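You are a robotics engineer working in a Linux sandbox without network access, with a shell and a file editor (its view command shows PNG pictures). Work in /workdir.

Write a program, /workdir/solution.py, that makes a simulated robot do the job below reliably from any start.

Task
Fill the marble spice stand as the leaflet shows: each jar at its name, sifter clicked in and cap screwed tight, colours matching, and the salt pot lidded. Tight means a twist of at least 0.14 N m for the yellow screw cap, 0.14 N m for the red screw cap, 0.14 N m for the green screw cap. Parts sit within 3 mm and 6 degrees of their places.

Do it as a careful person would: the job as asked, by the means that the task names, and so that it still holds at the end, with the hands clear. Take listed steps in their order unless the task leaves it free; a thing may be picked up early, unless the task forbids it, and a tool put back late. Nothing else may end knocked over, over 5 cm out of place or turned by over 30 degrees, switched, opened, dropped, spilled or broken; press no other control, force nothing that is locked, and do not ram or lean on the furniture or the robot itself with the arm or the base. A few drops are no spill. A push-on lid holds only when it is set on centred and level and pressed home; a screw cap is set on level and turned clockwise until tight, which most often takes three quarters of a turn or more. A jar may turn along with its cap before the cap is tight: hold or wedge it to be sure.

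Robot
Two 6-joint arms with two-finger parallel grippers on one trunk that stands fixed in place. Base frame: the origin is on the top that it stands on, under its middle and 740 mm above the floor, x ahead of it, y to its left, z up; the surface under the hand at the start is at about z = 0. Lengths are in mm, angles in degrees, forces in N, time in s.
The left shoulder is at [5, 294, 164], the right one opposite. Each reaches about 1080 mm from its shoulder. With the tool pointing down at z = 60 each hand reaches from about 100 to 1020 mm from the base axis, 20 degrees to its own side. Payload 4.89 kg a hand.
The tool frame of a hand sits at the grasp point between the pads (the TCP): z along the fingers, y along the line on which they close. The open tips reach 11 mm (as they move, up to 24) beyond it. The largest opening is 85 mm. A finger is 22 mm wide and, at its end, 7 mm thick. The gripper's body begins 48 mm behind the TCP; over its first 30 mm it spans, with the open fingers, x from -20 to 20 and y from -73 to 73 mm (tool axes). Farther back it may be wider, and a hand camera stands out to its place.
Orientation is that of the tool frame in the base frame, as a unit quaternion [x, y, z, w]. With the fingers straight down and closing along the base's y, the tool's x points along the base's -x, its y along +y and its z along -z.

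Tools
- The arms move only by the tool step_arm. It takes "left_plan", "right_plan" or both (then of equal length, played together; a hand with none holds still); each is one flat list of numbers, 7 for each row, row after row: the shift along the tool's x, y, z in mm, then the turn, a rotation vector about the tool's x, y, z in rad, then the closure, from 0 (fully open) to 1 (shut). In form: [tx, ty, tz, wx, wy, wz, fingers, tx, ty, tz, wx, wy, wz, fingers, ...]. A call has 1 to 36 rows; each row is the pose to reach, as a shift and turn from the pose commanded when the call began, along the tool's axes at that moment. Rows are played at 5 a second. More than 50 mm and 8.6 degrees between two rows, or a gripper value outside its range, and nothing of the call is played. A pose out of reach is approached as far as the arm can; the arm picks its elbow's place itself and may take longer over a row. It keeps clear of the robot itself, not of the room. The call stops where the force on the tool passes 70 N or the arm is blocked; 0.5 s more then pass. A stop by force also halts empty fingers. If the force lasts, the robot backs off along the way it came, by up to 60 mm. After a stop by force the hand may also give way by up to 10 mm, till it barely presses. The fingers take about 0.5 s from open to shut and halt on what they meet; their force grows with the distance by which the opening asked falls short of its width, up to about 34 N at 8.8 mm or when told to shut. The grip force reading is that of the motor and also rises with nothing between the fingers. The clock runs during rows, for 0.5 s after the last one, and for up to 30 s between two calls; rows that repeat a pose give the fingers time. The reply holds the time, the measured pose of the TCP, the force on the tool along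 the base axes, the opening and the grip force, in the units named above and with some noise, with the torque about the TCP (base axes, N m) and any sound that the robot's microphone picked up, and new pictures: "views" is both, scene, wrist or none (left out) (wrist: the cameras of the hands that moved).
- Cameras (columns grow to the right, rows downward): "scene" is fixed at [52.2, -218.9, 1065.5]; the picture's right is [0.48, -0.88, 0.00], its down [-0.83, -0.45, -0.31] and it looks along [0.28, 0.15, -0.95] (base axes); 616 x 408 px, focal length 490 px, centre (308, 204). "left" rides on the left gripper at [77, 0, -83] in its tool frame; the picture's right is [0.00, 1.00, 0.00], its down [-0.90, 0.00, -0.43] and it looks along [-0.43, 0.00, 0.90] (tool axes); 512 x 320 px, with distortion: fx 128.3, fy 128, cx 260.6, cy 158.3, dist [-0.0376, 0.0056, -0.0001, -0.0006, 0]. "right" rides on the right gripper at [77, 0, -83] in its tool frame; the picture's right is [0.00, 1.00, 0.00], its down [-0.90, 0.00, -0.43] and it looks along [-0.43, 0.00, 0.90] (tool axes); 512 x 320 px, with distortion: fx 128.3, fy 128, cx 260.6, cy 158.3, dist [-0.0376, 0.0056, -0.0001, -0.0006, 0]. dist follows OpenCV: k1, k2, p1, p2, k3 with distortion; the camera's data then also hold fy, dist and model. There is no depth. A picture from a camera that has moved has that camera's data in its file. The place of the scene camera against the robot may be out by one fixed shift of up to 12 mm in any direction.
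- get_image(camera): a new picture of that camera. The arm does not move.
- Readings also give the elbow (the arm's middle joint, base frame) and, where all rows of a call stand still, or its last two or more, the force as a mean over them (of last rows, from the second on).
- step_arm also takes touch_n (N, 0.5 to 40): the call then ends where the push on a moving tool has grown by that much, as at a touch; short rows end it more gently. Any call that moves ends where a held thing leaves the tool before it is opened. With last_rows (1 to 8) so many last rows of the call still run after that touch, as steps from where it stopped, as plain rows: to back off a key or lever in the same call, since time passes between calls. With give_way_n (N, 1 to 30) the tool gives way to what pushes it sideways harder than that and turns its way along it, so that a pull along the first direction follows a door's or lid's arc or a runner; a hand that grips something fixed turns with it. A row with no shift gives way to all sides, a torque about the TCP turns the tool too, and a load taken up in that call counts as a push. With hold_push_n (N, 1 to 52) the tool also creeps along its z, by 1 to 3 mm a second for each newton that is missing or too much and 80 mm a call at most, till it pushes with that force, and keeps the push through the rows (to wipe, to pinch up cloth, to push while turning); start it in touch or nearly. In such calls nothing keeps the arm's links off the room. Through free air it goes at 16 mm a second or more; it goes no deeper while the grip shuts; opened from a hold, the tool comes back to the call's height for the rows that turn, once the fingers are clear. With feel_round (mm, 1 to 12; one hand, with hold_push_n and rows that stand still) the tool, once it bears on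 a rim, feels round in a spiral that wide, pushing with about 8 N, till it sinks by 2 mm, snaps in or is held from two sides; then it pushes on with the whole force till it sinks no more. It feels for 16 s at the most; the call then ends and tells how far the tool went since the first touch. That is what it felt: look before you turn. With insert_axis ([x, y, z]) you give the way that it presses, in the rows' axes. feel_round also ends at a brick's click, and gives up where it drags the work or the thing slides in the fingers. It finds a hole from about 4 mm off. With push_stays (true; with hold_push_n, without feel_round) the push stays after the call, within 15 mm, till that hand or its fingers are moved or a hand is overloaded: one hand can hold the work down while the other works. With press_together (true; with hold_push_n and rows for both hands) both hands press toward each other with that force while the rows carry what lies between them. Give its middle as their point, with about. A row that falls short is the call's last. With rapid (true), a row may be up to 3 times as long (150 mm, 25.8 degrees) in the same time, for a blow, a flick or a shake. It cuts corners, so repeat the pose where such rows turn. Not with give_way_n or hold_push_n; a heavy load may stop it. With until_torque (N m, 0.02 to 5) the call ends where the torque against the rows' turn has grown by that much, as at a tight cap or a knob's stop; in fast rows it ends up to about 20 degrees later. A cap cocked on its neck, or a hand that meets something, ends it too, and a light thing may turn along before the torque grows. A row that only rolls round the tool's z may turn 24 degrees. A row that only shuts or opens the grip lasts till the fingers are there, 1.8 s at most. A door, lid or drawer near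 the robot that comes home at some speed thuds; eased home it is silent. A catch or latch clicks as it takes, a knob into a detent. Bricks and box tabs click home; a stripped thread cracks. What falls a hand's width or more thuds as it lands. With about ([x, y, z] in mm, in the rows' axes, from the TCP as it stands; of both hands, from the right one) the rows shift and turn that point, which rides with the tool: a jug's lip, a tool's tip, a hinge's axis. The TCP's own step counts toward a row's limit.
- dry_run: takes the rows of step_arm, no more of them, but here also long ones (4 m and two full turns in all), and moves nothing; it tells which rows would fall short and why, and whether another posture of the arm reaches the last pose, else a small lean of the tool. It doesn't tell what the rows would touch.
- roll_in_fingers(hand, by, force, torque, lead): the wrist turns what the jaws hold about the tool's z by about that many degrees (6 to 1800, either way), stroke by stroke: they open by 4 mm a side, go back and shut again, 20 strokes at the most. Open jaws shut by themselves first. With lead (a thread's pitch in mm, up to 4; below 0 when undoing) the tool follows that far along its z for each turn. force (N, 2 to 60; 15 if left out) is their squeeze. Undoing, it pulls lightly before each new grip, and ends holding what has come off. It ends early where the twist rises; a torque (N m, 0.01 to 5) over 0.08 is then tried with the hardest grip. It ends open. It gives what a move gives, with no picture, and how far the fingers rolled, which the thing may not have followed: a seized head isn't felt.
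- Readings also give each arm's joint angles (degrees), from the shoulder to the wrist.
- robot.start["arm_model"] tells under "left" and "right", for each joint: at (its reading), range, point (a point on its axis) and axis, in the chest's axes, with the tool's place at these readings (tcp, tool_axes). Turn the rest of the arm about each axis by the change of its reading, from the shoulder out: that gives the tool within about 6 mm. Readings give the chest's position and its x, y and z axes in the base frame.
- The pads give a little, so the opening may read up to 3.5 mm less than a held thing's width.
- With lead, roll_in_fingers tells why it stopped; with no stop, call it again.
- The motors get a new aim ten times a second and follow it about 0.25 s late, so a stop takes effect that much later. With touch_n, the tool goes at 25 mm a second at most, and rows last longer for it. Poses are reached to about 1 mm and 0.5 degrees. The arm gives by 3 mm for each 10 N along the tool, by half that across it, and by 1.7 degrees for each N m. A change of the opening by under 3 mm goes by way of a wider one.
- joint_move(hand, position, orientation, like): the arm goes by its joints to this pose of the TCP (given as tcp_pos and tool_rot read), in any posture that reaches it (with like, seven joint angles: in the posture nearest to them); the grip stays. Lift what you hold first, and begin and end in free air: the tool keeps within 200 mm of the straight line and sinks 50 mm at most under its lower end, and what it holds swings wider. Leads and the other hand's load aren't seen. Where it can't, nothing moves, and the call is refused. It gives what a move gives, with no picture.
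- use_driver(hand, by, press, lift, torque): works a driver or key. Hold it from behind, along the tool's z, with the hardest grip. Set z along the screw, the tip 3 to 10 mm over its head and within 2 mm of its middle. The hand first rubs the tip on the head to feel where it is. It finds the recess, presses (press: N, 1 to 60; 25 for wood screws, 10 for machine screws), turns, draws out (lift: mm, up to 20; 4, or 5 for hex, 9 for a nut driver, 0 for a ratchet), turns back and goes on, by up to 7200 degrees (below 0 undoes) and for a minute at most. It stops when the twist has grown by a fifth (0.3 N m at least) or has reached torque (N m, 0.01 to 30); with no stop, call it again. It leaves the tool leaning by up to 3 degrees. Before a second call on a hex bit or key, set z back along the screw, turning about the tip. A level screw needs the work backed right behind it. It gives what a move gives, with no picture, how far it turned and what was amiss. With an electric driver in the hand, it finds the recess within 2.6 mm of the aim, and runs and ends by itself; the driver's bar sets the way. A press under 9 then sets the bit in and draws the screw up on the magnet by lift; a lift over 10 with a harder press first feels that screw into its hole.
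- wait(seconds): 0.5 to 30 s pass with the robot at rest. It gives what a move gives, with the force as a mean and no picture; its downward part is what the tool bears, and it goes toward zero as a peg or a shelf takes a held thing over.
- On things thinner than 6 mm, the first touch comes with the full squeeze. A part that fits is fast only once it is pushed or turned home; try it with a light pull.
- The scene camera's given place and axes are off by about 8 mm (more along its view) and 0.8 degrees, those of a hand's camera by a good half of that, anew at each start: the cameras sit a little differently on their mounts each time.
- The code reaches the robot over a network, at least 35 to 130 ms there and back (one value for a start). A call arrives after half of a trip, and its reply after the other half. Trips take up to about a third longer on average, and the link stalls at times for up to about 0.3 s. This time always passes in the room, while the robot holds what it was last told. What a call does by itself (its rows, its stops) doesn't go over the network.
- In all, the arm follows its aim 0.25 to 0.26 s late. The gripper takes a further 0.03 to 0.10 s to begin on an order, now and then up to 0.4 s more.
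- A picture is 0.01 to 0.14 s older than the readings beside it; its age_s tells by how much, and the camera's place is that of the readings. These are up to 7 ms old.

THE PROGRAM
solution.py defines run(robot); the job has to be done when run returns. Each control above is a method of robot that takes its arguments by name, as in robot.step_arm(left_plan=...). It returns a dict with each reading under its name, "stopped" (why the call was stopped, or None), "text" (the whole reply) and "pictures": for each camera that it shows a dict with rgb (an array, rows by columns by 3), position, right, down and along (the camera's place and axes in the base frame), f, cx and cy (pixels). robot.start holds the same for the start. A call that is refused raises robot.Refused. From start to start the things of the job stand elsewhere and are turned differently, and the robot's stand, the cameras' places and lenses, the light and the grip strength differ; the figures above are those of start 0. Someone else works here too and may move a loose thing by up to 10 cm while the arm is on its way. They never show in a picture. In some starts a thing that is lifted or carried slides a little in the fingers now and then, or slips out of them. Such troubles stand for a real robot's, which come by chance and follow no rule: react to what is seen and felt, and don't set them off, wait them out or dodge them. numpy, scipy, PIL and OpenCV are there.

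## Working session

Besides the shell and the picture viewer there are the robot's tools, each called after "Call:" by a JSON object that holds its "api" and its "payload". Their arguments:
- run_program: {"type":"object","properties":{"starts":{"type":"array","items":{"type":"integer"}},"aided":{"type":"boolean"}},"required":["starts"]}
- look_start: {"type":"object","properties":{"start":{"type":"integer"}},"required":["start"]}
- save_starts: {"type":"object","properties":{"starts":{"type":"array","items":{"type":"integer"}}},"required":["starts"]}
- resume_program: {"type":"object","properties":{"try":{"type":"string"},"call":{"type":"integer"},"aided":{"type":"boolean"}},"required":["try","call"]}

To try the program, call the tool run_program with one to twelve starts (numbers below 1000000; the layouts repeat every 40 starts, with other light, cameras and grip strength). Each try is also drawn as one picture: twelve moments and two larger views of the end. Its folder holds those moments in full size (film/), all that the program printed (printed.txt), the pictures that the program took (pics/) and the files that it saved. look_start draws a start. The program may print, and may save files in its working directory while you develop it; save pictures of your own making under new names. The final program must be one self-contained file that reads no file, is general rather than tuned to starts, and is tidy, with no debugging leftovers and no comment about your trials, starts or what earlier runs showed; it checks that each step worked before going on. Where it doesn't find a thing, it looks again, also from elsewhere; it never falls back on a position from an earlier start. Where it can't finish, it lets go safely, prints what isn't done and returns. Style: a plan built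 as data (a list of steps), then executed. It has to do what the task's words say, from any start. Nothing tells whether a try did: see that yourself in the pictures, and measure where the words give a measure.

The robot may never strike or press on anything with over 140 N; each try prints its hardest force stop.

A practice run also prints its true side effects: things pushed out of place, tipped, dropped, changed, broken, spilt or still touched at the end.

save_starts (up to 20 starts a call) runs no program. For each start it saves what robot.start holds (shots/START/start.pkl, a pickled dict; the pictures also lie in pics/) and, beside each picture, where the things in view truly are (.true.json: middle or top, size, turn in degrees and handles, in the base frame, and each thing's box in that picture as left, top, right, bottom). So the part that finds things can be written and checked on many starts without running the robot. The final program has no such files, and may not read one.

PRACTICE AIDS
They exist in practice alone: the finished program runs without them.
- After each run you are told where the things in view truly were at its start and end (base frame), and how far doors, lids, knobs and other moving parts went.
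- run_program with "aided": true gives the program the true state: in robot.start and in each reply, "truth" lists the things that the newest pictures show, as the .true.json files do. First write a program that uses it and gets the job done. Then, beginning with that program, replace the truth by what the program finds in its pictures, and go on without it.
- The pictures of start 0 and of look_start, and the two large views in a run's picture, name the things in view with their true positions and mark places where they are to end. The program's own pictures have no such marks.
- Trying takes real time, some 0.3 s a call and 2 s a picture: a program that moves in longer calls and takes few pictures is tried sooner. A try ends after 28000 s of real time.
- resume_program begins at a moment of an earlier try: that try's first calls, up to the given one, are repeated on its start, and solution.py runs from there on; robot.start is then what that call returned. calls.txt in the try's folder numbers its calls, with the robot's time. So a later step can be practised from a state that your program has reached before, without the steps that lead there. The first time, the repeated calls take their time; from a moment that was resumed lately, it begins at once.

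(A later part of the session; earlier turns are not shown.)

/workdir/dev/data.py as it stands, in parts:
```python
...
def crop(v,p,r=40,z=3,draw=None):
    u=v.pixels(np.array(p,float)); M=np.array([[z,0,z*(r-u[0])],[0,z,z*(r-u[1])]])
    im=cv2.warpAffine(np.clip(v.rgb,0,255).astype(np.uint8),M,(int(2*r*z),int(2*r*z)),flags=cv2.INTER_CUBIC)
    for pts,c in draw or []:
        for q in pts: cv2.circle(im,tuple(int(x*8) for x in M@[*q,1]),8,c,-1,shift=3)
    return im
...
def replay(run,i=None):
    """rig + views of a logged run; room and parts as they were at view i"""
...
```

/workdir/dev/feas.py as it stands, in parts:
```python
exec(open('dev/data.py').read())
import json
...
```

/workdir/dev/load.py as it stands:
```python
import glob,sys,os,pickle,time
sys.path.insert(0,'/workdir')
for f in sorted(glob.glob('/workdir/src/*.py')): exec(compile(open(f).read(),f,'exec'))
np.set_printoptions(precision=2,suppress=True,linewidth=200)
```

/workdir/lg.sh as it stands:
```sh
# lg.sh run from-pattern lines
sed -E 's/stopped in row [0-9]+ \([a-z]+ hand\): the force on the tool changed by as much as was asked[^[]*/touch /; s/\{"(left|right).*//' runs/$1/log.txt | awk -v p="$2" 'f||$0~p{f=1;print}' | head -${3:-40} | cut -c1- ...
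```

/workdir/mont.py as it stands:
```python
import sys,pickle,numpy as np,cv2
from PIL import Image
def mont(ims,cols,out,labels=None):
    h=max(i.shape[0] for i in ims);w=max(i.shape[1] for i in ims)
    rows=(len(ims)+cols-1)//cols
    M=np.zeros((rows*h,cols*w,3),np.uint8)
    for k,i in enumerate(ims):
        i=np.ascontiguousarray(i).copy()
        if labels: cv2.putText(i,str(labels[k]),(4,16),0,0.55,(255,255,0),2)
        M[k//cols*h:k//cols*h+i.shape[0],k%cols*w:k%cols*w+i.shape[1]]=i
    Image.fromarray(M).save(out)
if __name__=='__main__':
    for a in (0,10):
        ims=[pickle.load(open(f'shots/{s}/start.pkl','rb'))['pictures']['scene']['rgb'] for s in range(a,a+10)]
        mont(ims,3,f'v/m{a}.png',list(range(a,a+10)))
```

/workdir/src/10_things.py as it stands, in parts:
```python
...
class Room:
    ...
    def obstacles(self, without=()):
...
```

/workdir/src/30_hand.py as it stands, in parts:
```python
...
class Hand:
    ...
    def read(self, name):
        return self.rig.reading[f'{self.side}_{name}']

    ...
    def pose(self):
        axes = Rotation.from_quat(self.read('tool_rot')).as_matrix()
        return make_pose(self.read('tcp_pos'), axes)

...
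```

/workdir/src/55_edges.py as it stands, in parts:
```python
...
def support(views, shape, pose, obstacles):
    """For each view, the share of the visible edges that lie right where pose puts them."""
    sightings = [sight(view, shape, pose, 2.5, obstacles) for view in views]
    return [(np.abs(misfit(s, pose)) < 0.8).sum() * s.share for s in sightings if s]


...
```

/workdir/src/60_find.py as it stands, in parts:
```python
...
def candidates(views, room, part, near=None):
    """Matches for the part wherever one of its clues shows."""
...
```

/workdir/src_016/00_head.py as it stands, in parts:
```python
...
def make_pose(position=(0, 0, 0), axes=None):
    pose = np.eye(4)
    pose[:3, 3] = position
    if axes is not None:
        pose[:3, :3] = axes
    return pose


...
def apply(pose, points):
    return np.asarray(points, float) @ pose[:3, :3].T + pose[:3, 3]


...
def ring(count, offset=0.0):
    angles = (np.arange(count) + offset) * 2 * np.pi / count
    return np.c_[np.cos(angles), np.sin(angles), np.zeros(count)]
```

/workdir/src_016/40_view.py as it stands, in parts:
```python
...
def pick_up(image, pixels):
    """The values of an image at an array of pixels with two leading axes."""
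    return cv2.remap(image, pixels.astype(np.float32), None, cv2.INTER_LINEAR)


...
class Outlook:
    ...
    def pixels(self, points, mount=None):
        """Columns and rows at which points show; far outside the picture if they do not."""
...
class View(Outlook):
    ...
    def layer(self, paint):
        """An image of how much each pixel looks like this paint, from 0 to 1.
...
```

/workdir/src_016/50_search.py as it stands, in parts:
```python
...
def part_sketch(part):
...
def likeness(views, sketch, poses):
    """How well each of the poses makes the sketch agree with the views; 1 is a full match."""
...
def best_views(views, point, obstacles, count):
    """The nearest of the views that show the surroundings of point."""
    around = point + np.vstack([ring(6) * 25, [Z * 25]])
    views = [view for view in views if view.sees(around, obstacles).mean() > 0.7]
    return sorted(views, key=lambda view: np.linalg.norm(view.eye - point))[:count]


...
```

Call:
{"api": "run_program", "payload": {"starts": [3,1,11,13,15,16,21,22,26,35,37,38], "aided": true}}

```text
start 3: the program ran to its end; ended at 824 s after 424 calls; force stops 0; side effects: none; picture: runs/017_start3/film.png
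truly, at the start (base frame, mm): marble spice stand middle [287.0, -32.0, 20.0], turned 10.0 degrees; square turmeric jar middle [229.0, 153.0, 52.0], turned 82.0 degrees; square paprika jar middle [408.0, 329.0, 44.0], turned 179.0 degrees; square parsley jar middle [244.0, 295.0, 52.0], turned 7.0 degrees; salt pot middle [476.0, 188.0, 28.0], turned -101.0 degrees; salt pot lid middle [472.0, -373.0, 22.0], turned 101.0 degrees; yellow sifter middle [284.0, -364.0, 13.0], turned 62.0 degrees; yellow screw cap middle [354.0, -454.0, 18.0], turned 89.0 degrees; red sifter middle [177.0, -510.0, 5.0], turned 5.0 degrees; red screw cap middle [389.0, -299.0, 18.0], turned 45.0 degrees; green screw cap middle [364.0, -377.0, 18.0], turned 0.0 degrees; spice stand leaflet middle [623.0, -92.0, 133.0], turned -93.0 degrees; grey cap board middle [356.0, -384.0, 4.0], turned -91.0 degrees; whiting steak middle [648.0, 361.0, 17.0], turned 98.0 degrees; whiting steak middle [592.0, 359.0, 17.0], turned -84.0 degrees; whiting steak middle [647.0, 421.0, 17.0], turned -98.0 degrees
truly, at the end (base frame, mm): marble spice stand middle [287.0, -32.0, 20.0], turned 10.0 degrees; square turmeric jar middle [176.0, -51.0, 58.0], turned 98.0 degrees; square paprika jar middle [250.0, -39.0, 58.0], turned -171.0 degrees; square parsley jar middle [324.0, -26.0, 58.0], turned 101.0 degrees; salt pot middle [397.0, -13.0, 42.0], turned -86.0 degrees; salt pot lid middle [397.0, -13.0, 75.0], turned 145.0 degrees; red screw cap middle [250.0, -39.0, 100.0], turned -92.0 degrees; green screw cap middle [324.0, -26.0, 100.0], turned -133.0 degrees; grey cap board middle [356.0, -384.0, 4.0], turned -91.0 degrees; whiting steak middle [592.0, 423.0, 17.0], turned 95.0 degrees;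 whiting steak middle [592.0, 359.0, 17.0], turned -84.0 degrees; whiting steak middle [591.0, 483.0, 17.0], turned -102.0 degrees; whiting dish middle [620.0, 422.0, 6.0], turned -90.0 degrees; whiting steak middle [647.0, 421.0, 17.0], turned -98.0 degrees; whiting steak middle [648.0, 361.0, 17.0], turned 98.0 degrees; whiting steak middle [649.0, 485.0, 17.0], turned 80.0 degrees
The spice stand is filled.

start 1: the program ran to its end; ended at 859 s after 454 calls; force stops 0; side effects: none; picture: runs/017_start1/film.png
truly, at the start (base frame, mm): marble spice stand middle [339.0, 33.0, 20.0], turned 45.0 degrees; square turmeric jar middle [266.0, 243.0, 52.0], turned -73.0 degrees; square paprika jar middle [433.0, 356.0, 52.0], turned 149.0 degrees; square parsley jar middle [189.0, 351.0, 44.0], turned -151.0 degrees; salt pot middle [401.0, 287.0, 36.0], turned 95.0 degrees; salt pot lid middle [465.0, -222.0, 14.0], turned 94.0 degrees; yellow sifter middle [187.0, -294.0, 10.0], turned 121.0 degrees; yellow screw cap middle [382.0, -375.0, 18.0], turned 125.0 degrees; red sifter middle [246.0, -340.0, 13.0], turned 36.0 degrees; red screw cap middle [348.0, -156.0, 18.0], turned 40.0 degrees; green sifter middle [214.0, -192.0, 13.0], turned -75.0 degrees; green screw cap middle [334.0, -290.0, 18.0], turned -42.0 degrees; spice stand leaflet middle [603.0, 35.0, 133.0], turned -90.0 degrees; whiting steak middle [648.0, 461.0, 17.0], turned 98.0 degrees; whiting steak middle [592.0, 459.0, 17.0], turned -84.0 degrees; grey cap board middle [320.0, -262.0, 4.0], turned -98.0 degrees
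truly, at the end (base frame, mm): marble spice stand middle [339.0, 33.0, 20.0], turned 45.0 degrees; square turmeric jar middle [259.0, -46.0, 58.0], turned -46.0 degrees; square paprika jar middle [312.0, 7.0, 58.0], turned -45.0 degrees; square parsley jar middle [366.0, 59.0, 58.0], turned 135.0 degrees; salt pot middle [419.0, 112.0, 42.0], turned 134.0 degrees; salt pot lid middle [418.0, 112.0, 75.0], turned 122.0 degrees; yellow screw cap middle [259.0, -46.0, 100.0], turned 3.0 degrees; red screw cap middle [312.0, 7.0, 100.0], turned -127.0 degrees; green screw cap middle [366.0, 59.0, 100.0], turned 110.0 degrees; whiting steak middle [592.0, 459.0, 17.0], turned -84.0 degrees; beige jar board middle [356.0, 294.0, 4.0], turned -91.0 degrees; whiting steak middle [592.0, 523.0, 17.0], turned 95.0 degrees; whiting steak middle [648.0, 461.0, 17.0], turned 98.0 degrees; grey cap board middle [320.0, -262.0, 4.0], turned -98.0 degrees; whiting steak middle [591.0, 583.0, 17.0], turned -102.0 degrees; whiting dish middle [620.0, 522.0, 6.0], turned -90.0 degrees
green cap: the green cap is not where it was
The spice stand is filled.

start 11: the program ran to its end; ended at 970 s after 506 calls; force stops 0; side effects: none; picture: runs/017_start11/film.png
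truly, at the start (base frame, mm): marble spice stand middle [281.0, 75.0, 20.0], turned -85.0 degrees; square turmeric jar middle [242.0, 295.0, 52.0], turned 174.0 degrees; square paprika jar middle [457.0, 369.0, 44.0], turned -123.0 degrees; square parsley jar middle [285.0, 355.0, 52.0], turned 160.0 degrees; salt pot middle [393.0, 239.0, 33.0], turned -41.0 degrees; salt pot lid middle [448.0, -191.0, 14.0], turned -86.0 degrees; yellow sifter middle [219.0, -270.0, 13.0], turned 109.0 degrees; yellow screw cap middle [320.0, -338.0, 16.0], turned 62.0 degrees; red sifter middle [156.0, -310.0, 12.0], turned -5.0 degrees; red screw cap middle [315.0, -146.0, 18.0], turned -151.0 degrees; green sifter middle [104.0, -163.0, 5.0], turned 18.0 degrees; green screw cap middle [291.0, -226.0, 18.0], turned 107.0 degrees; whiting steak middle [598.0, 511.0, 17.0], turned 98.0 degrees; whiting steak middle [542.0, 509.0, 17.0], turned -84.0 degrees; whiting steak middle [597.0, 571.0, 17.0], turned -98.0 degrees; spice stand leaflet middle [577.0, 63.0, 133.0], turned -89.0 degrees
truly, at the end (base frame, mm): marble spice stand middle [281.0, 75.0, 20.0], turned -85.0 degrees; square turmeric jar middle [272.0, 187.0, 58.0], turned -175.0 degrees; square paprika jar middle [278.0, 112.0, 58.0], turned -176.0 degrees; square parsley jar middle [284.0, 38.0, 58.0], turned 93.0 degrees; salt pot middle [291.0, -37.0, 42.0], turned -30.0 degrees; salt pot lid middle [291.0, -37.0, 75.0], turned -45.0 degrees; yellow screw cap middle [272.0, 187.0, 100.0], turned -142.0 degrees; red screw cap middle [278.0, 112.0, 100.0], turned 51.0 degrees; green screw cap middle [284.0, 38.0, 100.0], turned -45.0 degrees; whiting steak middle [542.0, 509.0, 17.0], turned -84.0 degrees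; beige jar board middle [312.0, 363.0, 4.0], turned -100.0 degrees; whiting steak middle [598.0, 511.0, 17.0], turned 98.0 degrees; whiting steak middle [542.0, 573.0, 17.0], turned 95.0 degrees; whiting steak middle [597.0, 571.0, 17.0], turned -98.0 degrees; whiting dish middle [570.0, 572.0, 6.0], turned -90.0 degrees; whiting steak middle [541.0, 633.0, 17.0], turned -102.0 degrees
red sifter: the red sifter is not where it was
The spice stand is filled.

start 13: the program ran to its end; ended at 895 s after 467 calls; force stops 0; side effects: none; picture: runs/017_start13/film.png
truly, at the start (base frame, mm): marble spice stand middle [350.0, -24.0, 20.0], turned 92.0 degrees; square turmeric jar middle [127.0, 167.0, 44.0], turned 87.0 degrees; square paprika jar middle [374.0, 366.0, 49.0], turned -41.0 degrees; square parsley jar middle [217.0, 437.0, 44.0], turned -16.0 degrees; salt pot middle [370.0, 201.0, 36.0], turned -160.0 degrees; salt pot lid middle [447.0, -277.0, 22.0], turned 99.0 degrees; yellow sifter middle [189.0, -361.0, 5.0], turned 165.0 degrees; yellow screw cap middle [367.0, -394.0, 18.0], turned -13.0 degrees; red sifter middle [253.0, -414.0, 13.0], turned 62.0 degrees; red screw cap middle [323.0, -249.0, 18.0], turned -114.0 degrees; green sifter middle [213.0, -158.0, 5.0], turned 45.0 degrees; green screw cap middle [348.0, -325.0, 18.0], turned -94.0 degrees; spice stand leaflet middle [610.0, -8.0, 133.0], turned -93.0 degrees; beige jar board middle [340.0, 252.0, 4.0], turned -90.0 degrees; whiting steak middle [592.0, 409.0, 17.0], turned -84.0 degrees; whiting steak middle [648.0, 411.0, 17.0], turned 98.0 degrees
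truly, at the end (base frame, mm): marble spice stand middle [350.0, -24.0, 20.0], turned 92.0 degrees; square turmeric jar middle [353.0, -136.0, 58.0], turned 91.0 degrees; square paprika jar middle [351.0, -61.0, 58.0], turned -89.0 degrees; square parsley jar middle [349.0, 14.0, 58.0], turned -89.0 degrees; salt pot middle [347.0, 90.0, 42.0], turned 175.0 degrees; salt pot lid middle [347.0, 91.0, 75.0], turned 144.0 degrees; yellow screw cap middle [353.0, -136.0, 100.0], turned -116.0 degrees; red screw cap middle [351.0, -61.0, 100.0], turned 78.0 degrees; green screw cap middle [349.0, 14.0, 100.0], turned 136.0 degrees; whiting steak middle [592.0, 409.0, 17.0], turned -84.0 degrees; whiting steak middle [592.0, 473.0, 17.0], turned 95.0 degrees; grey cap board middle [340.0, -323.0, 4.0], turned -90.0 degrees; whiting steak middle [591.0, 533.0, 17.0], turned -102.0 degrees; whiting dish middle [620.0, 472.0, 6.0], turned -90.0 degrees; whiting steak middle [648.0, 411.0, 17.0], turned 98.0 degrees; beige jar board middle [340.0, 252.0, 4.0], turned -90.0 degrees
The spice stand is filled.

start 15: the program ran to its end; ended at 941 s after 488 calls; force stops 0; side effects: none; picture: runs/017_start15/film.png
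truly, at the start (base frame, mm): marble spice stand middle [269.0, 7.0, 20.0], turned -19.0 degrees; square turmeric jar middle [131.0, 161.0, 44.0], turned -169.0 degrees; square paprika jar middle [362.0, 297.0, 52.0], turned -175.0 degrees; square parsley jar middle [162.0, 353.0, 52.0], turned 165.0 degrees; salt pot middle [364.0, 215.0, 36.0], turned -155.0 degrees; salt pot lid middle [392.0, -353.0, 22.0], turned 131.0 degrees; yellow sifter middle [106.0, -209.0, 5.0], turned 66.0 degrees; yellow screw cap middle [292.0, -395.0, 15.0], turned 13.0 degrees; red screw cap middle [323.0, -206.0, 18.0], turned 82.0 degrees; green sifter middle [250.0, -157.0, 13.0], turned 128.0 degrees; green screw cap middle [287.0, -270.0, 18.0], turned -144.0 degrees; spice stand leaflet middle [570.0, 22.0, 133.0], turned -90.0 degrees; grey cap board middle [313.0, -275.0, 4.0], turned -98.0 degrees; whiting steak middle [542.0, 459.0, 17.0], turned -84.0 degrees; whiting steak middle [598.0, 461.0, 17.0], turned 98.0 degrees; beige jar board middle [261.0, 304.0, 4.0], turned -89.0 degrees
truly, at the end (base frame, mm): marble spice stand middle [269.0, 7.0, 20.0], turned -19.0 degrees; square turmeric jar middle [163.0, 43.0, 58.0], turned 159.0 degrees; square paprika jar middle [234.0, 19.0, 58.0], turned 161.0 degrees; square parsley jar middle [305.0, -5.0, 58.0], turned 160.0 degrees; salt pot middle [375.0, -29.0, 42.0], turned -163.0 degrees; salt pot lid middle [376.0, -29.0, 75.0], turned 144.0 degrees; yellow screw cap middle [163.0, 43.0, 100.0], turned -121.0 degrees; red screw cap middle [234.0, 19.0, 100.0], turned 15.0 degrees; green screw cap middle [305.0, -5.0, 100.0], turned 63.0 degrees; whiting steak middle [542.0, 459.0, 17.0], turned -84.0 degrees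; whiting steak middle [542.0, 523.0, 17.0], turned 95.0 degrees; whiting steak middle [598.0, 461.0, 17.0], turned 98.0 degrees; whiting steak middle [597.0, 521.0, 17.0], turned -98.0 degrees; whiting dish middle [570.0, 522.0, 6.0], turned -90.0 degrees; whiting steak middle [541.0, 583.0, 17.0], turned -102.0 degrees; grey cap board middle [313.0, -275.0, 4.0], turned -98.0 degrees
red sifter: the red sifter is not where it was
red cap: the red cap is not where it was
The spice stand is filled.

start 16: the program ran to its end; ended at 951 s after 501 calls; force stops 0; side effects: none; picture: runs/017_start16/film.png
truly, at the start (base frame, mm): marble spice stand middle [331.0, -7.0, 20.0], turned 162.0 degrees; square turmeric jar middle [256.0, 125.0, 44.0], turned 169.0 degrees; square paprika jar middle [389.0, 307.0, 52.0], turned 82.0 degrees; square parsley jar middle [204.0, 234.0, 47.0], turned -115.0 degrees; salt pot middle [385.0, 225.0, 36.0], turned -16.0 degrees; salt pot lid middle [475.0, -251.0, 22.0], turned -164.0 degrees; yellow sifter middle [78.0, -140.0, 5.0], turned 139.0 degrees; yellow screw cap middle [308.0, -391.0, 15.0], turned 92.0 degrees; red sifter middle [94.0, -259.0, 5.0], turned -33.0 degrees; red screw cap middle [349.0, -183.0, 18.0], turned -84.0 degrees; green sifter middle [249.0, -174.0, 13.0], turned -16.0 degrees; green screw cap middle [291.0, -268.0, 18.0], turned 32.0 degrees; spice stand leaflet middle [618.0, 44.0, 133.0], turned -87.0 degrees; grey cap board middle [359.0, -269.0, 4.0], turned -94.0 degrees; whiting steak middle [592.0, 459.0, 17.0], turned -84.0 degrees; beige jar board middle [338.0, 300.0, 4.0], turned -81.0 degrees
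truly, at the end (base frame, mm): marble spice stand middle [331.0, -7.0, 20.0], turned 162.0 degrees; square turmeric jar middle [438.0, -42.0, 58.0], turned 161.0 degrees; square paprika jar middle [367.0, -18.0, 58.0], turned 71.0 degrees; square parsley jar middle [296.0, 5.0, 58.0], turned -20.0 degrees; salt pot middle [224.0, 29.0, 42.0], turned -29.0 degrees; salt pot lid middle [225.0, 29.0, 75.0], turned 167.0 degrees; yellow screw cap middle [438.0, -42.0, 100.0], turned -82.0 degrees; red screw cap middle [367.0, -18.0, 100.0], turned 119.0 degrees; green screw cap middle [296.0, 5.0, 100.0], turned -125.0 degrees; whiting steak middle [592.0, 459.0, 17.0], turned -84.0 degrees; beige jar board middle [338.0, 300.0, 4.0], turned -81.0 degrees; whiting steak middle [592.0, 524.0, 17.0], turned 95.0 degrees; grey cap board middle [359.0, -269.0, 4.0], turned -94.0 degrees; whiting steak middle [648.0, 462.0, 17.0], turned 98.0 degrees; whiting dish middle [620.0, 522.0, 6.0], turned -90.0 degrees; whiting steak middle [647.0, 521.0, 17.0], turned -98.0 degrees
salt pot lid: the salt pot lid is not centred
The spice stand is filled.

start 21: the program ran to its end; ended at 1143 s after 588 calls; force stops 0; side effects: none; picture: runs/017_start21/film.png
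truly, at the start (base frame, mm): marble spice stand middle [283.0, -87.0, 20.0], turned 46.0 degrees; square turmeric jar middle [254.0, 168.0, 52.0], turned 169.0 degrees; square paprika jar middle [419.0, 265.0, 52.0], turned -132.0 degrees; square parsley jar middle [154.0, 254.0, 22.0], turned 86.0 degrees; salt pot middle [460.0, 174.0, 32.0], turned -17.0 degrees; salt pot lid middle [424.0, -388.0, 22.0], turned -131.0 degrees; yellow sifter middle [267.0, -349.0, 13.0], turned 20.0 degrees; yellow screw cap middle [298.0, -447.0, 18.0], turned 108.0 degrees; red sifter middle [209.0, -520.0, 5.0], turned -92.0 degrees; red screw cap middle [332.0, -272.0, 18.0], turned -169.0 degrees; green sifter middle [195.0, -287.0, 10.0], turned -67.0 degrees; green screw cap middle [331.0, -374.0, 18.0], turned 95.0 degrees; spice stand leaflet middle [609.0, -56.0, 133.0], turned -93.0 degrees; checked tea towel middle [146.0, -938.0, 2.0]; beige jar board middle [338.0, 213.0, 4.0], turned -94.0 degrees; grey cap board middle [331.0, -374.0, 4.0], turned -85.0 degrees
truly, at the end (base frame, mm): marble spice stand middle [283.0, -87.0, 20.0], turned 45.0 degrees; square turmeric jar middle [203.0, -167.0, 58.0], turned 133.0 degrees; square paprika jar middle [256.0, -114.0, 58.0], turned 135.0 degrees; square parsley jar middle [309.0, -60.0, 58.0], turned -45.0 degrees; salt pot middle [361.0, -5.0, 42.0], turned -87.0 degrees; salt pot lid middle [361.0, -4.0, 75.0], turned -66.0 degrees; yellow screw cap middle [203.0, -167.0, 100.0], turned -11.0 degrees; red screw cap middle [256.0, -114.0, 100.0], turned 35.0 degrees; green screw cap middle [309.0, -60.0, 100.0], turned -24.0 degrees; grey cap board middle [331.0, -374.0, 4.0], turned -85.0 degrees; whiting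 steak middle [592.0, 424.0, 17.0], turned 95.0 degrees; whiting steak middle [592.0, 359.0, 17.0], turned -84.0 degrees; whiting steak middle [591.0, 483.0, 17.0], turned -102.0 degrees; whiting dish middle [620.0, 422.0, 6.0], turned -90.0 degrees; whiting steak middle [647.0, 421.0, 17.0], turned -98.0 degrees; whiting steak middle [648.0, 362.0, 17.0], turned 98.0 degrees
parsley jar: the fingers have not closed on the parsley jar as they should
parsley jar: the fingers have not closed on the parsley jar as they should
parsley jar: the parsley jar is not where it was
The spice stand is filled.

start 22: the program ran to its end; ended at 603 s after 350 calls; force stops 0; side effects: none; picture: runs/017_start22/film.png
truly, at the start (base frame, mm): marble spice stand middle [221.0, 55.0, 20.0], turned -176.0 degrees; square turmeric jar middle [283.0, 232.0, 52.0], turned 83.0 degrees; square paprika jar middle [581.0, 341.0, 44.0], turned 152.0 degrees; square parsley jar middle [255.0, 341.0, 52.0], turned -161.0 degrees; salt pot middle [458.0, 256.0, 31.0], turned -126.0 degrees; salt pot lid middle [459.0, -207.0, 18.0], turned -3.0 degrees; yellow sifter middle [253.0, -309.0, 13.0], turned 7.0 degrees; yellow screw cap middle [339.0, -355.0, 18.0], turned 95.0 degrees; red sifter middle [261.0, -361.0, 13.0], turned 95.0 degrees; red screw cap middle [306.0, -213.0, 18.0], turned -10.0 degrees; green sifter middle [240.0, -109.0, 5.0], turned 13.0 degrees; green screw cap middle [333.0, -285.0, 18.0], turned 95.0 degrees; spice stand leaflet middle [620.0, -2.0, 133.0], turned -87.0 degrees; grey cap board middle [333.0, -285.0, 4.0], turned -85.0 degrees; beige jar board middle [328.0, 319.0, 4.0], turned -92.0 degrees; whiting steak middle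 [592.0, 459.0, 17.0], turned -84.0 degrees
truly, at the end (base frame, mm): marble spice stand middle [221.0, 55.0, 20.0], turned -176.0 degrees; square turmeric jar middle [333.0, 64.0, 58.0], turned 4.0 degrees; square paprika jar middle [260.0, 58.0, 58.0], turned -175.0 degrees; square parsley jar middle [183.0, 52.0, 58.0], turned -85.0 degrees; salt pot middle [458.0, 256.0, 31.0], turned -126.0 degrees; salt pot lid middle [459.0, -207.0, 18.0], turned -3.0 degrees; yellow sifter middle [333.0, 64.0, 100.0], turned 8.0 degrees; yellow screw cap middle [339.0, -355.0, 18.0], turned 95.0 degrees; red sifter middle [332.0, -9.0, 5.0], turned 8.0 degrees; red screw cap middle [306.0, -213.0, 18.0], turned -10.0 degrees; green sifter middle [240.0, -109.0, 5.0], turned 13.0 degrees; green screw cap middle [333.0, -285.0, 18.0], turned 95.0 degrees; spice stand leaflet middle [620.0, -2.0, 133.0], turned -87.0 degrees; beige jar board middle [328.0, 319.0, 4.0], turned -92.0 degrees; grey cap board middle [333.0, -285.0, 4.0], turned -85.0 degrees
yellow sifter: the yellow sifter is not to be found
yellow sifter: the yellow sifter is not to be found
red sifter: the red sifter is not where it was
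red sifter: the red sifter has left the fingers
Traceback (most recent call last):
  File "solution.py", line 2067, in run
    try: _run(robot)
         ~~~~^^^^^^^
  File "solution.py", line 1977, in run
    carry_out(rig, step)
    ~~~~~~~~~^^^^^^^^^^^
  File "solution.py", line 2054, in g
    try: r=f(*a, **k)
           ~^^^^^^^^^
  File "solution.py", line 1950, in carry_out
    step.skill(rig, part)
    ~~~~~~~~~~^^^^^^^^^^^
  File "solution.py", line 1871, in click_in
    hand = set_on(rig, part)
  File "solution.py", line 2054, in g
    try: r=f(*a, **k)
           ~^^^^^^^^^
  File "solution.py", line 1821, in set_on
    find(rig, part)
    ~~~~^^^^^^^^^^^
  File "solution.py", line 1432, in find
    search(rig, part)
    ~~~~~~^^^^^^^^^^^
  File "solution.py", line 2054, in g
    try: r=f(*a, **k)
           ~^^^^^^^^^
  File "solution.py", line 1415, in search_around
    match = best_of(candidates(views, rig.room, part))
                    ~~~~~~~~~~^^^^^^^^^^^^^^^^^^^^^^^
  File "solution.py", line 1276, in candidates
    for spot in spots(views, clue, obstacles, near):
                ~~~~~^^^^^^^^^^^^^^^^^^^^^^^^^^^^^^
  File "solution.py", line 980, in spots
    found += zip(contrast[peaks], points[peaks])
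                                  ~~~~~~^^^^^^^
IndexError: boolean index did not match indexed array along axis 0; size of axis is 185 but size of corresponding boolean axis is 4

start 26: the program ran to its end; ended at 925 s after 506 calls; force stops 0; side effects: none; picture: runs/017_start26/film.png
truly, at the start (base frame, mm): marble spice stand middle [343.0, -35.0, 20.0], turned -173.0 degrees; square turmeric jar middle [295.0, 202.0, 52.0], turned 112.0 degrees; square paprika jar middle [501.0, 384.0, 22.0], turned -179.0 degrees; salt pot middle [439.0, 262.0, 36.0], turned -108.0 degrees; salt pot lid middle [526.0, -326.0, 14.0], turned -4.0 degrees; yellow sifter middle [264.0, -265.0, 13.0], turned 70.0 degrees; yellow screw cap middle [340.0, -453.0, 16.0], turned -60.0 degrees; red sifter middle [193.0, -358.0, 13.0], turned 15.0 degrees; red screw cap middle [332.0, -260.0, 18.0], turned 79.0 degrees; green sifter middle [272.0, -173.0, 5.0], turned 152.0 degrees; green screw cap middle [319.0, -328.0, 18.0], turned 79.0 degrees; spice stand leaflet middle [622.0, -36.0, 133.0], turned -92.0 degrees; grey cap board middle [319.0, -328.0, 4.0], turned -101.0 degrees; beige jar board middle [357.0, 255.0, 4.0], turned -67.0 degrees
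truly, at the end (base frame, mm): marble spice stand middle [343.0, -35.0, 20.0], turned -173.0 degrees; square turmeric jar middle [455.0, -20.0, 58.0], turned 98.0 degrees; square paprika jar middle [380.0, -30.0, 58.0], turned 7.0 degrees; square parsley jar middle [306.0, -40.0, 58.0], turned -173.0 degrees; salt pot middle [232.0, -50.0, 42.0], turned -105.0 degrees; salt pot lid middle [232.0, -51.0, 75.0], turned 43.0 degrees; yellow screw cap middle [455.0, -20.0, 100.0], turned 97.0 degrees; red screw cap middle [380.0, -30.0, 100.0], turned -80.0 degrees; green screw cap middle [306.0, -40.0, 100.0], turned -72.0 degrees; whiting steak middle [592.0, 409.0, 17.0], turned -84.0 degrees; whiting steak middle [592.0, 473.0, 17.0], turned 95.0 degrees; grey cap board middle [319.0, -328.0, 4.0], turned -101.0 degrees; whiting steak middle [591.0, 533.0, 17.0], turned -102.0 degrees; beige jar board middle [357.0, 255.0, 4.0], turned -67.0 degrees; whiting dish middle [620.0, 472.0, 6.0], turned -90.0 degrees; whiting steak middle [648.0, 411.0, 17.0], turned 98.0 degrees
The spice stand is filled.

start 35: the program ran to its end; ended at 979 s after 514 calls; force stops 0; side effects: none; picture: runs/017_start35/film.png
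truly, at the start (base frame, mm): marble spice stand middle [245.0, -111.0, 20.0], turned 171.0 degrees; square turmeric jar middle [161.0, 217.0, 22.0], turned -169.0 degrees; square paprika jar middle [413.0, 295.0, 52.0], turned -22.0 degrees; salt pot middle [402.0, 179.0, 36.0], turned 18.0 degrees; salt pot lid middle [445.0, -332.0, 22.0], turned 165.0 degrees; yellow sifter middle [65.0, -296.0, 5.0], turned 141.0 degrees; yellow screw cap middle [353.0, -435.0, 18.0], turned 89.0 degrees; red sifter middle [288.0, -438.0, 13.0], turned -40.0 degrees; red screw cap middle [306.0, -298.0, 18.0], turned 105.0 degrees; green sifter middle [180.0, -233.0, 5.0], turned -63.0 degrees; green screw cap middle [310.0, -368.0, 18.0], turned -76.0 degrees; spice stand leaflet middle [607.0, -58.0, 133.0], turned -90.0 degrees; grey cap board middle [354.0, -365.0, 4.0], turned -91.0 degrees; beige jar board middle [340.0, 202.0, 4.0], turned -90.0 degrees; whiting steak middle [592.0, 359.0, 17.0], turned -84.0 degrees; whiting steak middle [648.0, 362.0, 17.0], turned 98.0 degrees
truly, at the end (base frame, mm): marble spice stand middle [245.0, -111.0, 20.0], turned 170.0 degrees; square turmeric jar middle [355.0, -129.0, 58.0], turned -100.0 degrees; square paprika jar middle [282.0, -117.0, 58.0], turned -11.0 degrees; square parsley jar middle [207.0, -104.0, 58.0], turned 170.0 degrees; salt pot middle [134.0, -92.0, 42.0], turned 12.0 degrees; salt pot lid middle [133.0, -92.0, 75.0], turned -168.0 degrees; yellow screw cap middle [355.0, -129.0, 100.0], turned -44.0 degrees; red screw cap middle [282.0, -117.0, 100.0], turned -85.0 degrees; green screw cap middle [207.0, -104.0, 100.0], turned 158.0 degrees; grey cap board middle [354.0, -365.0, 4.0], turned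 -91.0 degrees; whiting steak middle [592.0, 424.0, 17.0], turned 95.0 degrees; whiting steak middle [592.0, 359.0, 17.0], turned -84.0 degrees; whiting steak middle [591.0, 483.0, 17.0], turned -102.0 degrees; whiting dish middle [620.0, 422.0, 6.0], turned -90.0 degrees; whiting steak middle [647.0, 421.0, 17.0], turned -98.0 degrees; whiting steak middle [648.0, 362.0, 17.0], turned 98.0 degrees
The spice stand is filled.

start 37: the program ran to its end; ended at 224 s after 120 calls; force stops 0; side effects: none; picture: runs/017_start37/film.png
truly, at the start (base frame, mm): marble spice stand middle [337.0, 25.0, 20.0], turned -92.0 degrees; square turmeric jar middle [196.0, 133.0, 44.0], turned 90.0 degrees; square paprika jar middle [507.0, 332.0, 22.0], turned -14.0 degrees; square parsley jar middle [289.0, 305.0, 52.0], turned 174.0 degrees; salt pot middle [433.0, 136.0, 28.0], turned 55.0 degrees; salt pot lid middle [446.0, -246.0, 22.0], turned -120.0 degrees; yellow sifter middle [201.0, -276.0, 5.0], turned 1.0 degrees; yellow screw cap middle [360.0, -400.0, 15.0], turned -83.0 degrees; red screw cap middle [348.0, -180.0, 18.0], turned -10.0 degrees; green sifter middle [182.0, -104.0, 5.0], turned 125.0 degrees; green screw cap middle [358.0, -301.0, 18.0], turned -149.0 degrees; spice stand leaflet middle [614.0, -3.0, 133.0], turned -89.0 degrees; whiting steak middle [592.0, 459.0, 17.0], turned -84.0 degrees; whiting steak middle [648.0, 462.0, 17.0], turned 98.0 degrees; beige jar board middle [326.0, 325.0, 4.0], turned -92.0 degrees; whiting steak middle [592.0, 524.0, 17.0], turned 95.0 degrees
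truly, at the end (base frame, mm): marble spice stand middle [337.0, 25.0, 20.0], turned -92.0 degrees; square turmeric jar middle [341.0, 136.0, 58.0], turned 178.0 degrees; square paprika jar middle [544.0, 262.0, 22.0], turned 0.0 degrees; square parsley jar middle [289.0, 305.0, 52.0], turned 174.0 degrees; salt pot middle [433.0, 136.0, 28.0], turned 55.0 degrees; salt pot lid middle [446.0, -246.0, 22.0], turned -120.0 degrees; yellow sifter middle [201.0, -276.0, 5.0], turned 1.0 degrees; yellow screw cap middle [360.0, -400.0, 15.0], turned -83.0 degrees; red sifter middle [69.0, -280.0, 5.0], turned -44.0 degrees; red screw cap middle [348.0, -180.0, 18.0], turned -10.0 degrees; green sifter middle [182.0, -104.0, 5.0], turned 125.0 degrees; green screw cap middle [358.0, -301.0, 18.0], turned -149.0 degrees; whiting steak middle [592.0, 459.0, 17.0], turned -84.0 degrees; beige jar board middle [326.0, 325.0, 4.0], turned -92.0 degrees; whiting steak middle [592.0, 524.0, 17.0], turned 95.0 degrees; grey cap board middle [361.0, -276.0, 4.0], turned -83.0 degrees
paprika jar: the paprika jar is not where it was
paprika jar: the paprika jar is out of reach
paprika jar: the paprika jar is out of reach
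paprika jar: the paprika jar is out of reach
paprika jar: the paprika jar is out of reach
paprika jar: the paprika jar is out of reach
giving up on the paprika jar
Not done: paprika jar, parsley jar, yellow sifter, red sifter, green sifter, yellow cap, red cap, green cap, salt pot, salt pot lid

start 38: the program ran to its end; ended at 967 s after 519 calls; force stops 0; side effects: none; picture: runs/017_start38/film.png
truly, at the start (base frame, mm): marble spice stand middle [304.0, -20.0, 20.0], turned -94.0 degrees; square turmeric jar middle [172.0, 93.0, 44.0], turned -69.0 degrees; square paprika jar middle [451.0, 196.0, 33.0], turned 154.0 degrees; square parsley jar middle [302.0, 331.0, 52.0], turned -87.0 degrees; salt pot middle [409.0, 78.0, 28.0], turned -101.0 degrees; salt pot lid middle [463.0, -306.0, 14.0], turned 163.0 degrees; yellow sifter middle [216.0, -366.0, 13.0], turned 155.0 degrees; yellow screw cap middle [321.0, -404.0, 18.0], turned 168.0 degrees; red sifter middle [246.0, -444.0, 13.0], turned -83.0 degrees; red screw cap middle [276.0, -264.0, 18.0], turned 91.0 degrees; green sifter middle [198.0, -265.0, 13.0], turned 91.0 degrees; green screw cap middle [277.0, -334.0, 18.0], turned 91.0 degrees; spice stand leaflet middle [568.0, -14.0, 133.0], turned -93.0 degrees; whiting steak middle [598.0, 412.0, 17.0], turned 98.0 degrees; whiting steak middle [542.0, 409.0, 17.0], turned -84.0 degrees; grey cap board middle [277.0, -334.0, 4.0], turned -89.0 degrees
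truly, at the end (base frame, mm): marble spice stand middle [304.0, -20.0, 20.0], turned -94.0 degrees; square turmeric jar middle [312.0, 92.0, 58.0], turned -95.0 degrees; square paprika jar middle [307.0, 17.0, 58.0], turned 84.0 degrees; square parsley jar middle [301.0, -57.0, 58.0], turned 176.0 degrees; salt pot middle [296.0, -132.0, 42.0], turned -116.0 degrees; salt pot lid middle [296.0, -132.0, 75.0], turned -155.0 degrees; yellow screw cap middle [312.0, 92.0, 100.0], turned 62.0 degrees; red screw cap middle [307.0, 17.0, 100.0], turned -83.0 degrees; green screw cap middle [301.0, -57.0, 100.0], turned 12.0 degrees; whiting steak middle [542.0, 409.0, 17.0], turned -84.0 degrees; whiting steak middle [542.0, 474.0, 17.0], turned 95.0 degrees; whiting steak middle [541.0, 533.0, 17.0], turned -102.0 degrees; whiting steak middle [598.0, 412.0, 17.0], turned 98.0 degrees; whiting steak middle [597.0, 471.0, 17.0], turned -98.0 degrees; whiting dish middle [570.0, 472.0, 6.0], turned -90.0 degrees; whiting steak middle [598.0, 536.0, 17.0], turned 80.0 degrees
The spice stand is filled.
```

```bash
cd /workdir && sed -i 's/{a:b for a,b in r.items() if not a.startswith((.left.,.right.,.chest.,.stopped.))/{a:b for a,b in r.items() if not a.startswith(("left","right","chest","stopped"))/' dev/log.py; head -12 runs/017_start22/log.txt | cut -c1-130; sh lg.sh 017_start22 "=== yellow sifter" 70 190
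```

```text
  55.4 #37  get_bearings v15 stand err [ 0.3 -0.4] 0.4
        turmeric jar: [282.7 232.3  52. ] flat True err [-0.3  0.3  0. ] tilt 0.0/0 dyaw -0.7
        paprika jar: [581.1 341.9  44. ] flat True err [0.1 0.9 0. ] tilt 0.0/0 dyaw 0.5
        parsley jar: [254.4 341.5  52. ] flat True err [-0.6  0.5  0. ] tilt 0.0/0 dyaw -0.4
        yellow sifter: None flat False 
        red sifter: [ 260.9 -361.6   13. ] flat True err [-0.1 -0.6  0. ] tilt 0.0/0
        green sifter: [ 239.6 -108.9    5. ] flat True err [-0.4  0.1 -0. ] tilt 0.0/0
        yellow cap: [ 338.1 -354.8   18. ] flat True err [-0.9  0.2 -0. ] tilt 0.0/0
        red cap: [ 306.1 -213.1   18. ] flat True err [ 0.1 -0.1 -0. ] tilt 0.0/0
        green cap: [ 332.5 -284.7   18. ] flat True err [-0.5  0.3  0. ] tilt 0.0/0
        salt pot: [459.7 254.7  30.8] flat False err [ 1.7 -1.3 -0.2] tilt 9.8/12
        salt pot lid: [ 458.4 -206.9   17.5] flat False err [-0.6  0.1 -0.5] tilt 18.7/19
 263.9 #149 carry_out =========== yellow sifter
 263.9 #149   search_around yellow sifter
 263.9 #149   search_everywhere yellow sifter
 314.2 #189     track_stand v61 True stand err [ 0.4 -0.4] 0.4
 314.2 #189   TROUBLE in set_on : the yellow sifter is not to be found l [119.3 167.5 250.5] F [-0.1  0.1  0.3] w 56.0 r [ 122.3 -169.9  249. ] F [-0.3  0.3  0.7] w 85.0
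 314.2 #189   search_around yellow sifter
 314.2 #189   search_everywhere yellow sifter
 399.2 #229     track_stand v81 True stand err [ 0.4 -0.4] 0.4
 436.3 #235   inspect v84 False [ 253.3 -308.9   13. ] flat True err [0.3 0.1 0. ] tilt 0.0/0
 443.1 #241   inspect v87 False [ 253.3 -308.9   13. ] flat True err [0.3 0.1 0. ] tilt 0.0/0
 443.1 #241   TROUBLE in set_on : the yellow sifter is not to be found l [119.3 167.1 252. ] F [ 0.9  0.3 -0.2] w 56.0 r [ 250.5 -311.9  132.4] F [-0.5 -0.3 -0.4] w 85.0
 450.0 #247   inspect v90 False [ 253.3 -308.9   13. ] flat True err [0.3 0.1 0. ] tilt 0.0/0
 456.6 #253   inspect v93 False [ 253.3 -308.9   13. ] flat True err [0.3 0.1 0. ] tilt 0.0/0
 456.6 #253   search_around yellow sifter
 472.3 #265   inspect v99 True [ 253.  -308.8   13. ] flat True err [-0.   0.2 -0. ] tilt 0.0/0
 472.3 #265   take right grip 36 open 60 lean 15 tooltilt 15 yaw 80
 482.9 #269     track_part v100 yellow sifter agreed 1.00 moved [ 0.5 -0.3 -0. ] err [ 0.5 -0.1 -0. ] tilt 0.0/0
 488.0 #273   take v100 done w 34.9
 489.8 #274   set_down 
 489.8 #275     check_hold v101 err [-0.2  0.1  0.1] tilt 0.0/0 gripz 28.5
 501.0 #278     > r touch_n=3 | touch [ 340.7 -478.5   28.5] F [ 0.  -0.4  0.4] w 34.9 
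 502.4 #279     release v101 [ 340.7 -478.5   28.5]
 509.6 #286   track_stand v104 False stand err [ 0.4 -0.4] 0.4
 509.6 #286   locate_stand v104 False stand err [ 0.4 -0.4] 0.4
 509.6 #286   inspect v104 True [ 338.6 -478.4    5. ] flat True err [-0.4  0.6 -0. ] tilt 0.0/0
 509.6 #286   take right grip 36 open 60 lean 0 tooltilt 0 yaw -20
 519.3 #290     track_part v105 yellow sifter agreed 0.78 moved [-0.4 -0.  -0. ] err [-0.8  0.6 -0. ] tilt 0.0/0
 524.1 #294   take v105 done w 35.2
 525.9 #296   check_hold v106 err [-0.2  0.1 -0. ] tilt 0.1/0 gripz 27.3
 530.8 #298   track_stand v107 True stand err [ 0.2 -0.7] 0.4
 530.8 #298   check_hold v107 err [ 0.2 -0.3 -0.2] tilt 0.6/1 gripz 27.3
 530.8 #298   track_part v107 turmeric jar agreed 0.92 moved [-0.3  0.1  0. ] err [-0.4 -0.2 -0. ] tilt 0.0/0 dyaw 0.4
 538.4 #304   > r touch_n=7 | touch [333.2  64.4 124.6] F [ 0.8 -0.2  1.4] w 35.2 
 539.8 #305   release v107 [332.3  64.7 124.5]
 549.0 #312   > r touch_n=15 | touch heard: snap [333.8  64.6 129.3] F [0.6 0.7 2.4] w 0.0 
 550.2 #313   press v107 0.23646796935670977
 550.2 #313 carry_out =========== red sifter
 557.0 #319   inspect v110 True [ 260.8 -361.4   13. ] flat True err [-0.2 -0.4  0. ] tilt 0.0/0
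 557.0 #319   take right grip 36 open 60 lean 15 tooltilt 15 yaw 16
 566.6 #323     track_part v111 red sifter agreed 0.00 moved [0. 0. 0.] err [-17.2 -52.4   0. ] tilt 0.0/0
 566.6 #323     TROUBLE in take : the red sifter is not where it was l [119.3 167.1 251.9] F [0.8 1.2 0.2] w 56.0 r [ 267.2 -359.3   56.8] F [ 0.4 -0.3  0.4] w 60.1
 573.6 #330   inspect v114 False [ 277.9 -309.    13. ] flat True err [-0.1  0.  -0. ] tilt 0.0/0
 580.9 #336   inspect v117 True [ 278. -309.   13.] flat True err [ 0. -0.  0.] tilt 0.0/0
 580.9 #336   take right grip 36 open 60 lean 0 tooltilt 0 yaw 60
 589.9 #340     track_part v118 red sifter agreed 1.00 moved [-0.3  0.2  0. ] err [-0.2  0.1  0. ] tilt 0.0/0
 597.7 #347   take v118 done w 35.3
 599.5 #349   check_hold v119 err [ 0.   0.1 -0.3] tilt 0.2/1 gripz 27.9
 602.6 #350   > r  | stopped in row 11 (right hand): the held thing left the tool; the commanded pose is now the measured one heard: thud [320.6  33.  180.7] F [ 0.7 -0.8 -0.6] w 0.2 
 602.6 #350   TROUBLE in look_at_seat : the red sifter has left the fingers l [119.3 167.2 251.9] F [ 0.4  0.  -0.4] w 56.0 r [320.6  33.  180.7] F [ 0.7 -0.8 -0.6] w 0.2
 602.6 #350   inspect v119 False [320.6  33.    5. ] flat False err [-11.4  42.    0. ] tilt 0.0/0
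 602.6 #350   inspect v119 False [320.6  33.    5. ] flat False err [-11.4  42.    0. ] tilt 0.0/0
 602.6 #350   search_around red sifter
Traceback (most recent call last):
  File "solution.py", line 2067, in run
    try: _run(robot)
         ~~~~^^^^^^^
  File "solution.py", line 1977, in run
    carry_out(rig, step)
    ~~~~~~~~~^^^^^^^^^^^
  File "solution.py", line 2054, in g
    try: r=f(*a, **k)
           ~^^^^^^^^^
  File "solution.py", line 1950, in carry_out
    step.skill(rig, part)
    ~~~~~~~~~~^^^^^^^^^^^
  File "solution.py", line 1871, in click_in
    hand = set_on(rig, part)
  File "solution.py", line 2054, in g
    try: r=f(*a, **k)
           ~^^^^^^^^^
```

View /workdir/runs/017_start22/film.png

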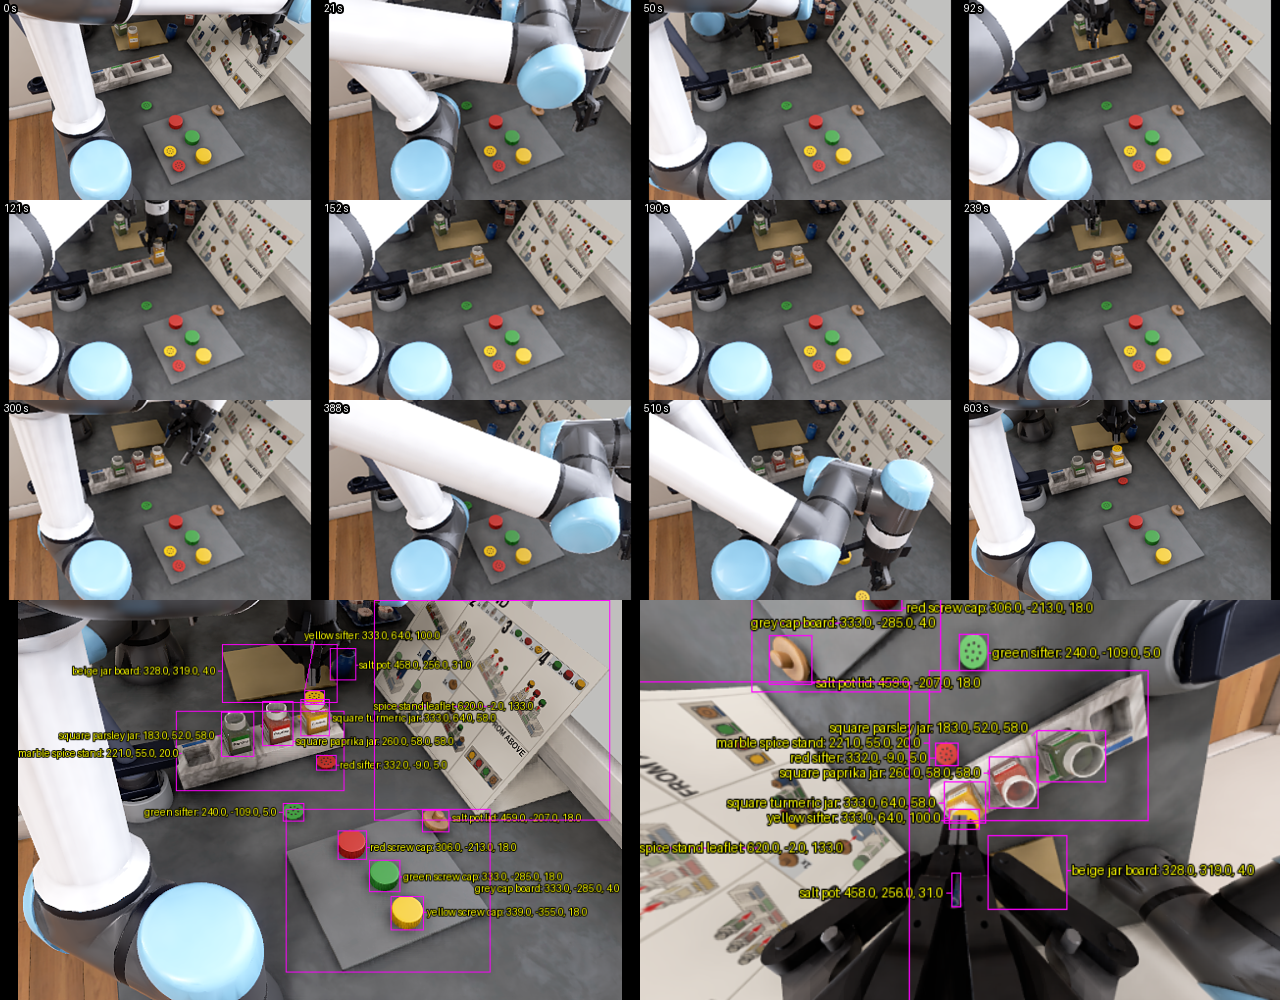

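```bash
cd /workdir && cat > /tmp/t.py <<'EOF'
exec(open('dev/data.py').read())
rig,V=replay('017_start22',16); room=rig.room; p=room.parts['yellow sifter']; P=make_pose((253,-309,8))
W=V[:16]; sh=best_views(W,P[:3,3],room.obstacles([p]),5)+V[82:85]; ims=[]
for v in sh:
    u=v.pixels(apply(P,ring(8)*12+Z*10))[None]; h,s,val=[pick_up(a.astype(np.float32),u)[0] for a in v.hsv]
    print(V.index(v),v.side,'hue',np.median(h),'sat',np.median(s),'val',np.median(val),'layer',pick_up(v.layer('yellow'),u)[0].mean(),'rgb',np.median(pick_up(v.rgb,u)[0],axis=0),'like',likeness([v],part_sketch(p),P[None]),'sup',support([v],partial(part_edges,p),P,None))
    ims.append(crop(v,P[:3,3],r=50,z=2)); w=copy.copy(v); w.rgb=np.dstack([v.layer('yellow')*255]*3); ims.append(crop(w,P[:3,3],r=50,z=2))
mont(ims,8,'v/a.png')
print([ (round(m.score,2),m.pose[:3,3]) for m in candidates(W,room,p)])
EOF
python3 /tmp/t.py
```

```text
7 right hue 56.343052 sat 0.7615646 val 2.0317974 layer 1.0 rgb [251.77 228.53  56.1 ] like [0.93] sup [np.float64(1.0)]
8 right hue 64.92665 sat 0.5000244 val 1.684985 layer 0.7124531 rgb [254.53 253.11 126.16] like [0.57] sup [np.float64(0.9574468085106382)]
5 right hue 66.4328 sat 0.38580394 val 2.0915084 layer 0.40235168 rgb [252.97 249.51 150.33] like [0.3] sup [np.float64(1.0)]
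9 right hue 68.41226 sat 0.34046084 val 2.1941314 layer 0.24217983 rgb [253.61 252.72 164.4 ] like [0.14] sup [np.float64(0.847457627118644)]
13 right hue 66.267456 sat 0.45186228 val 2.1761785 layer 0.6023765 rgb [255.   253.82 134.94] like [0.41] sup [np.float64(0.7540983606557378)]
82 right hue 66.27135 sat 0.47770452 val 2.1414824 layer 0.5717386 rgb [255.   254.32 130.95] like [0.49] sup [np.float64(1.0)]
83 right hue 62.718227 sat 0.6649978 val 1.852832 layer 0.9268666 rgb [255.   249.44  81.47] like [0.8] sup [np.float64(1.0)]
84 right hue 67.694214 sat 0.36710638 val 1.9374397 layer 0.3259672 rgb [254.98 254.15 159.48] like [0.29] sup [np.float64(0.9807692307692308)]
[(np.float64(0.0), array([ 253.17, -308.91,    8.  ])), (np.float64(0.01), array([ -70.84, -273.54,    8.  ]))]
```

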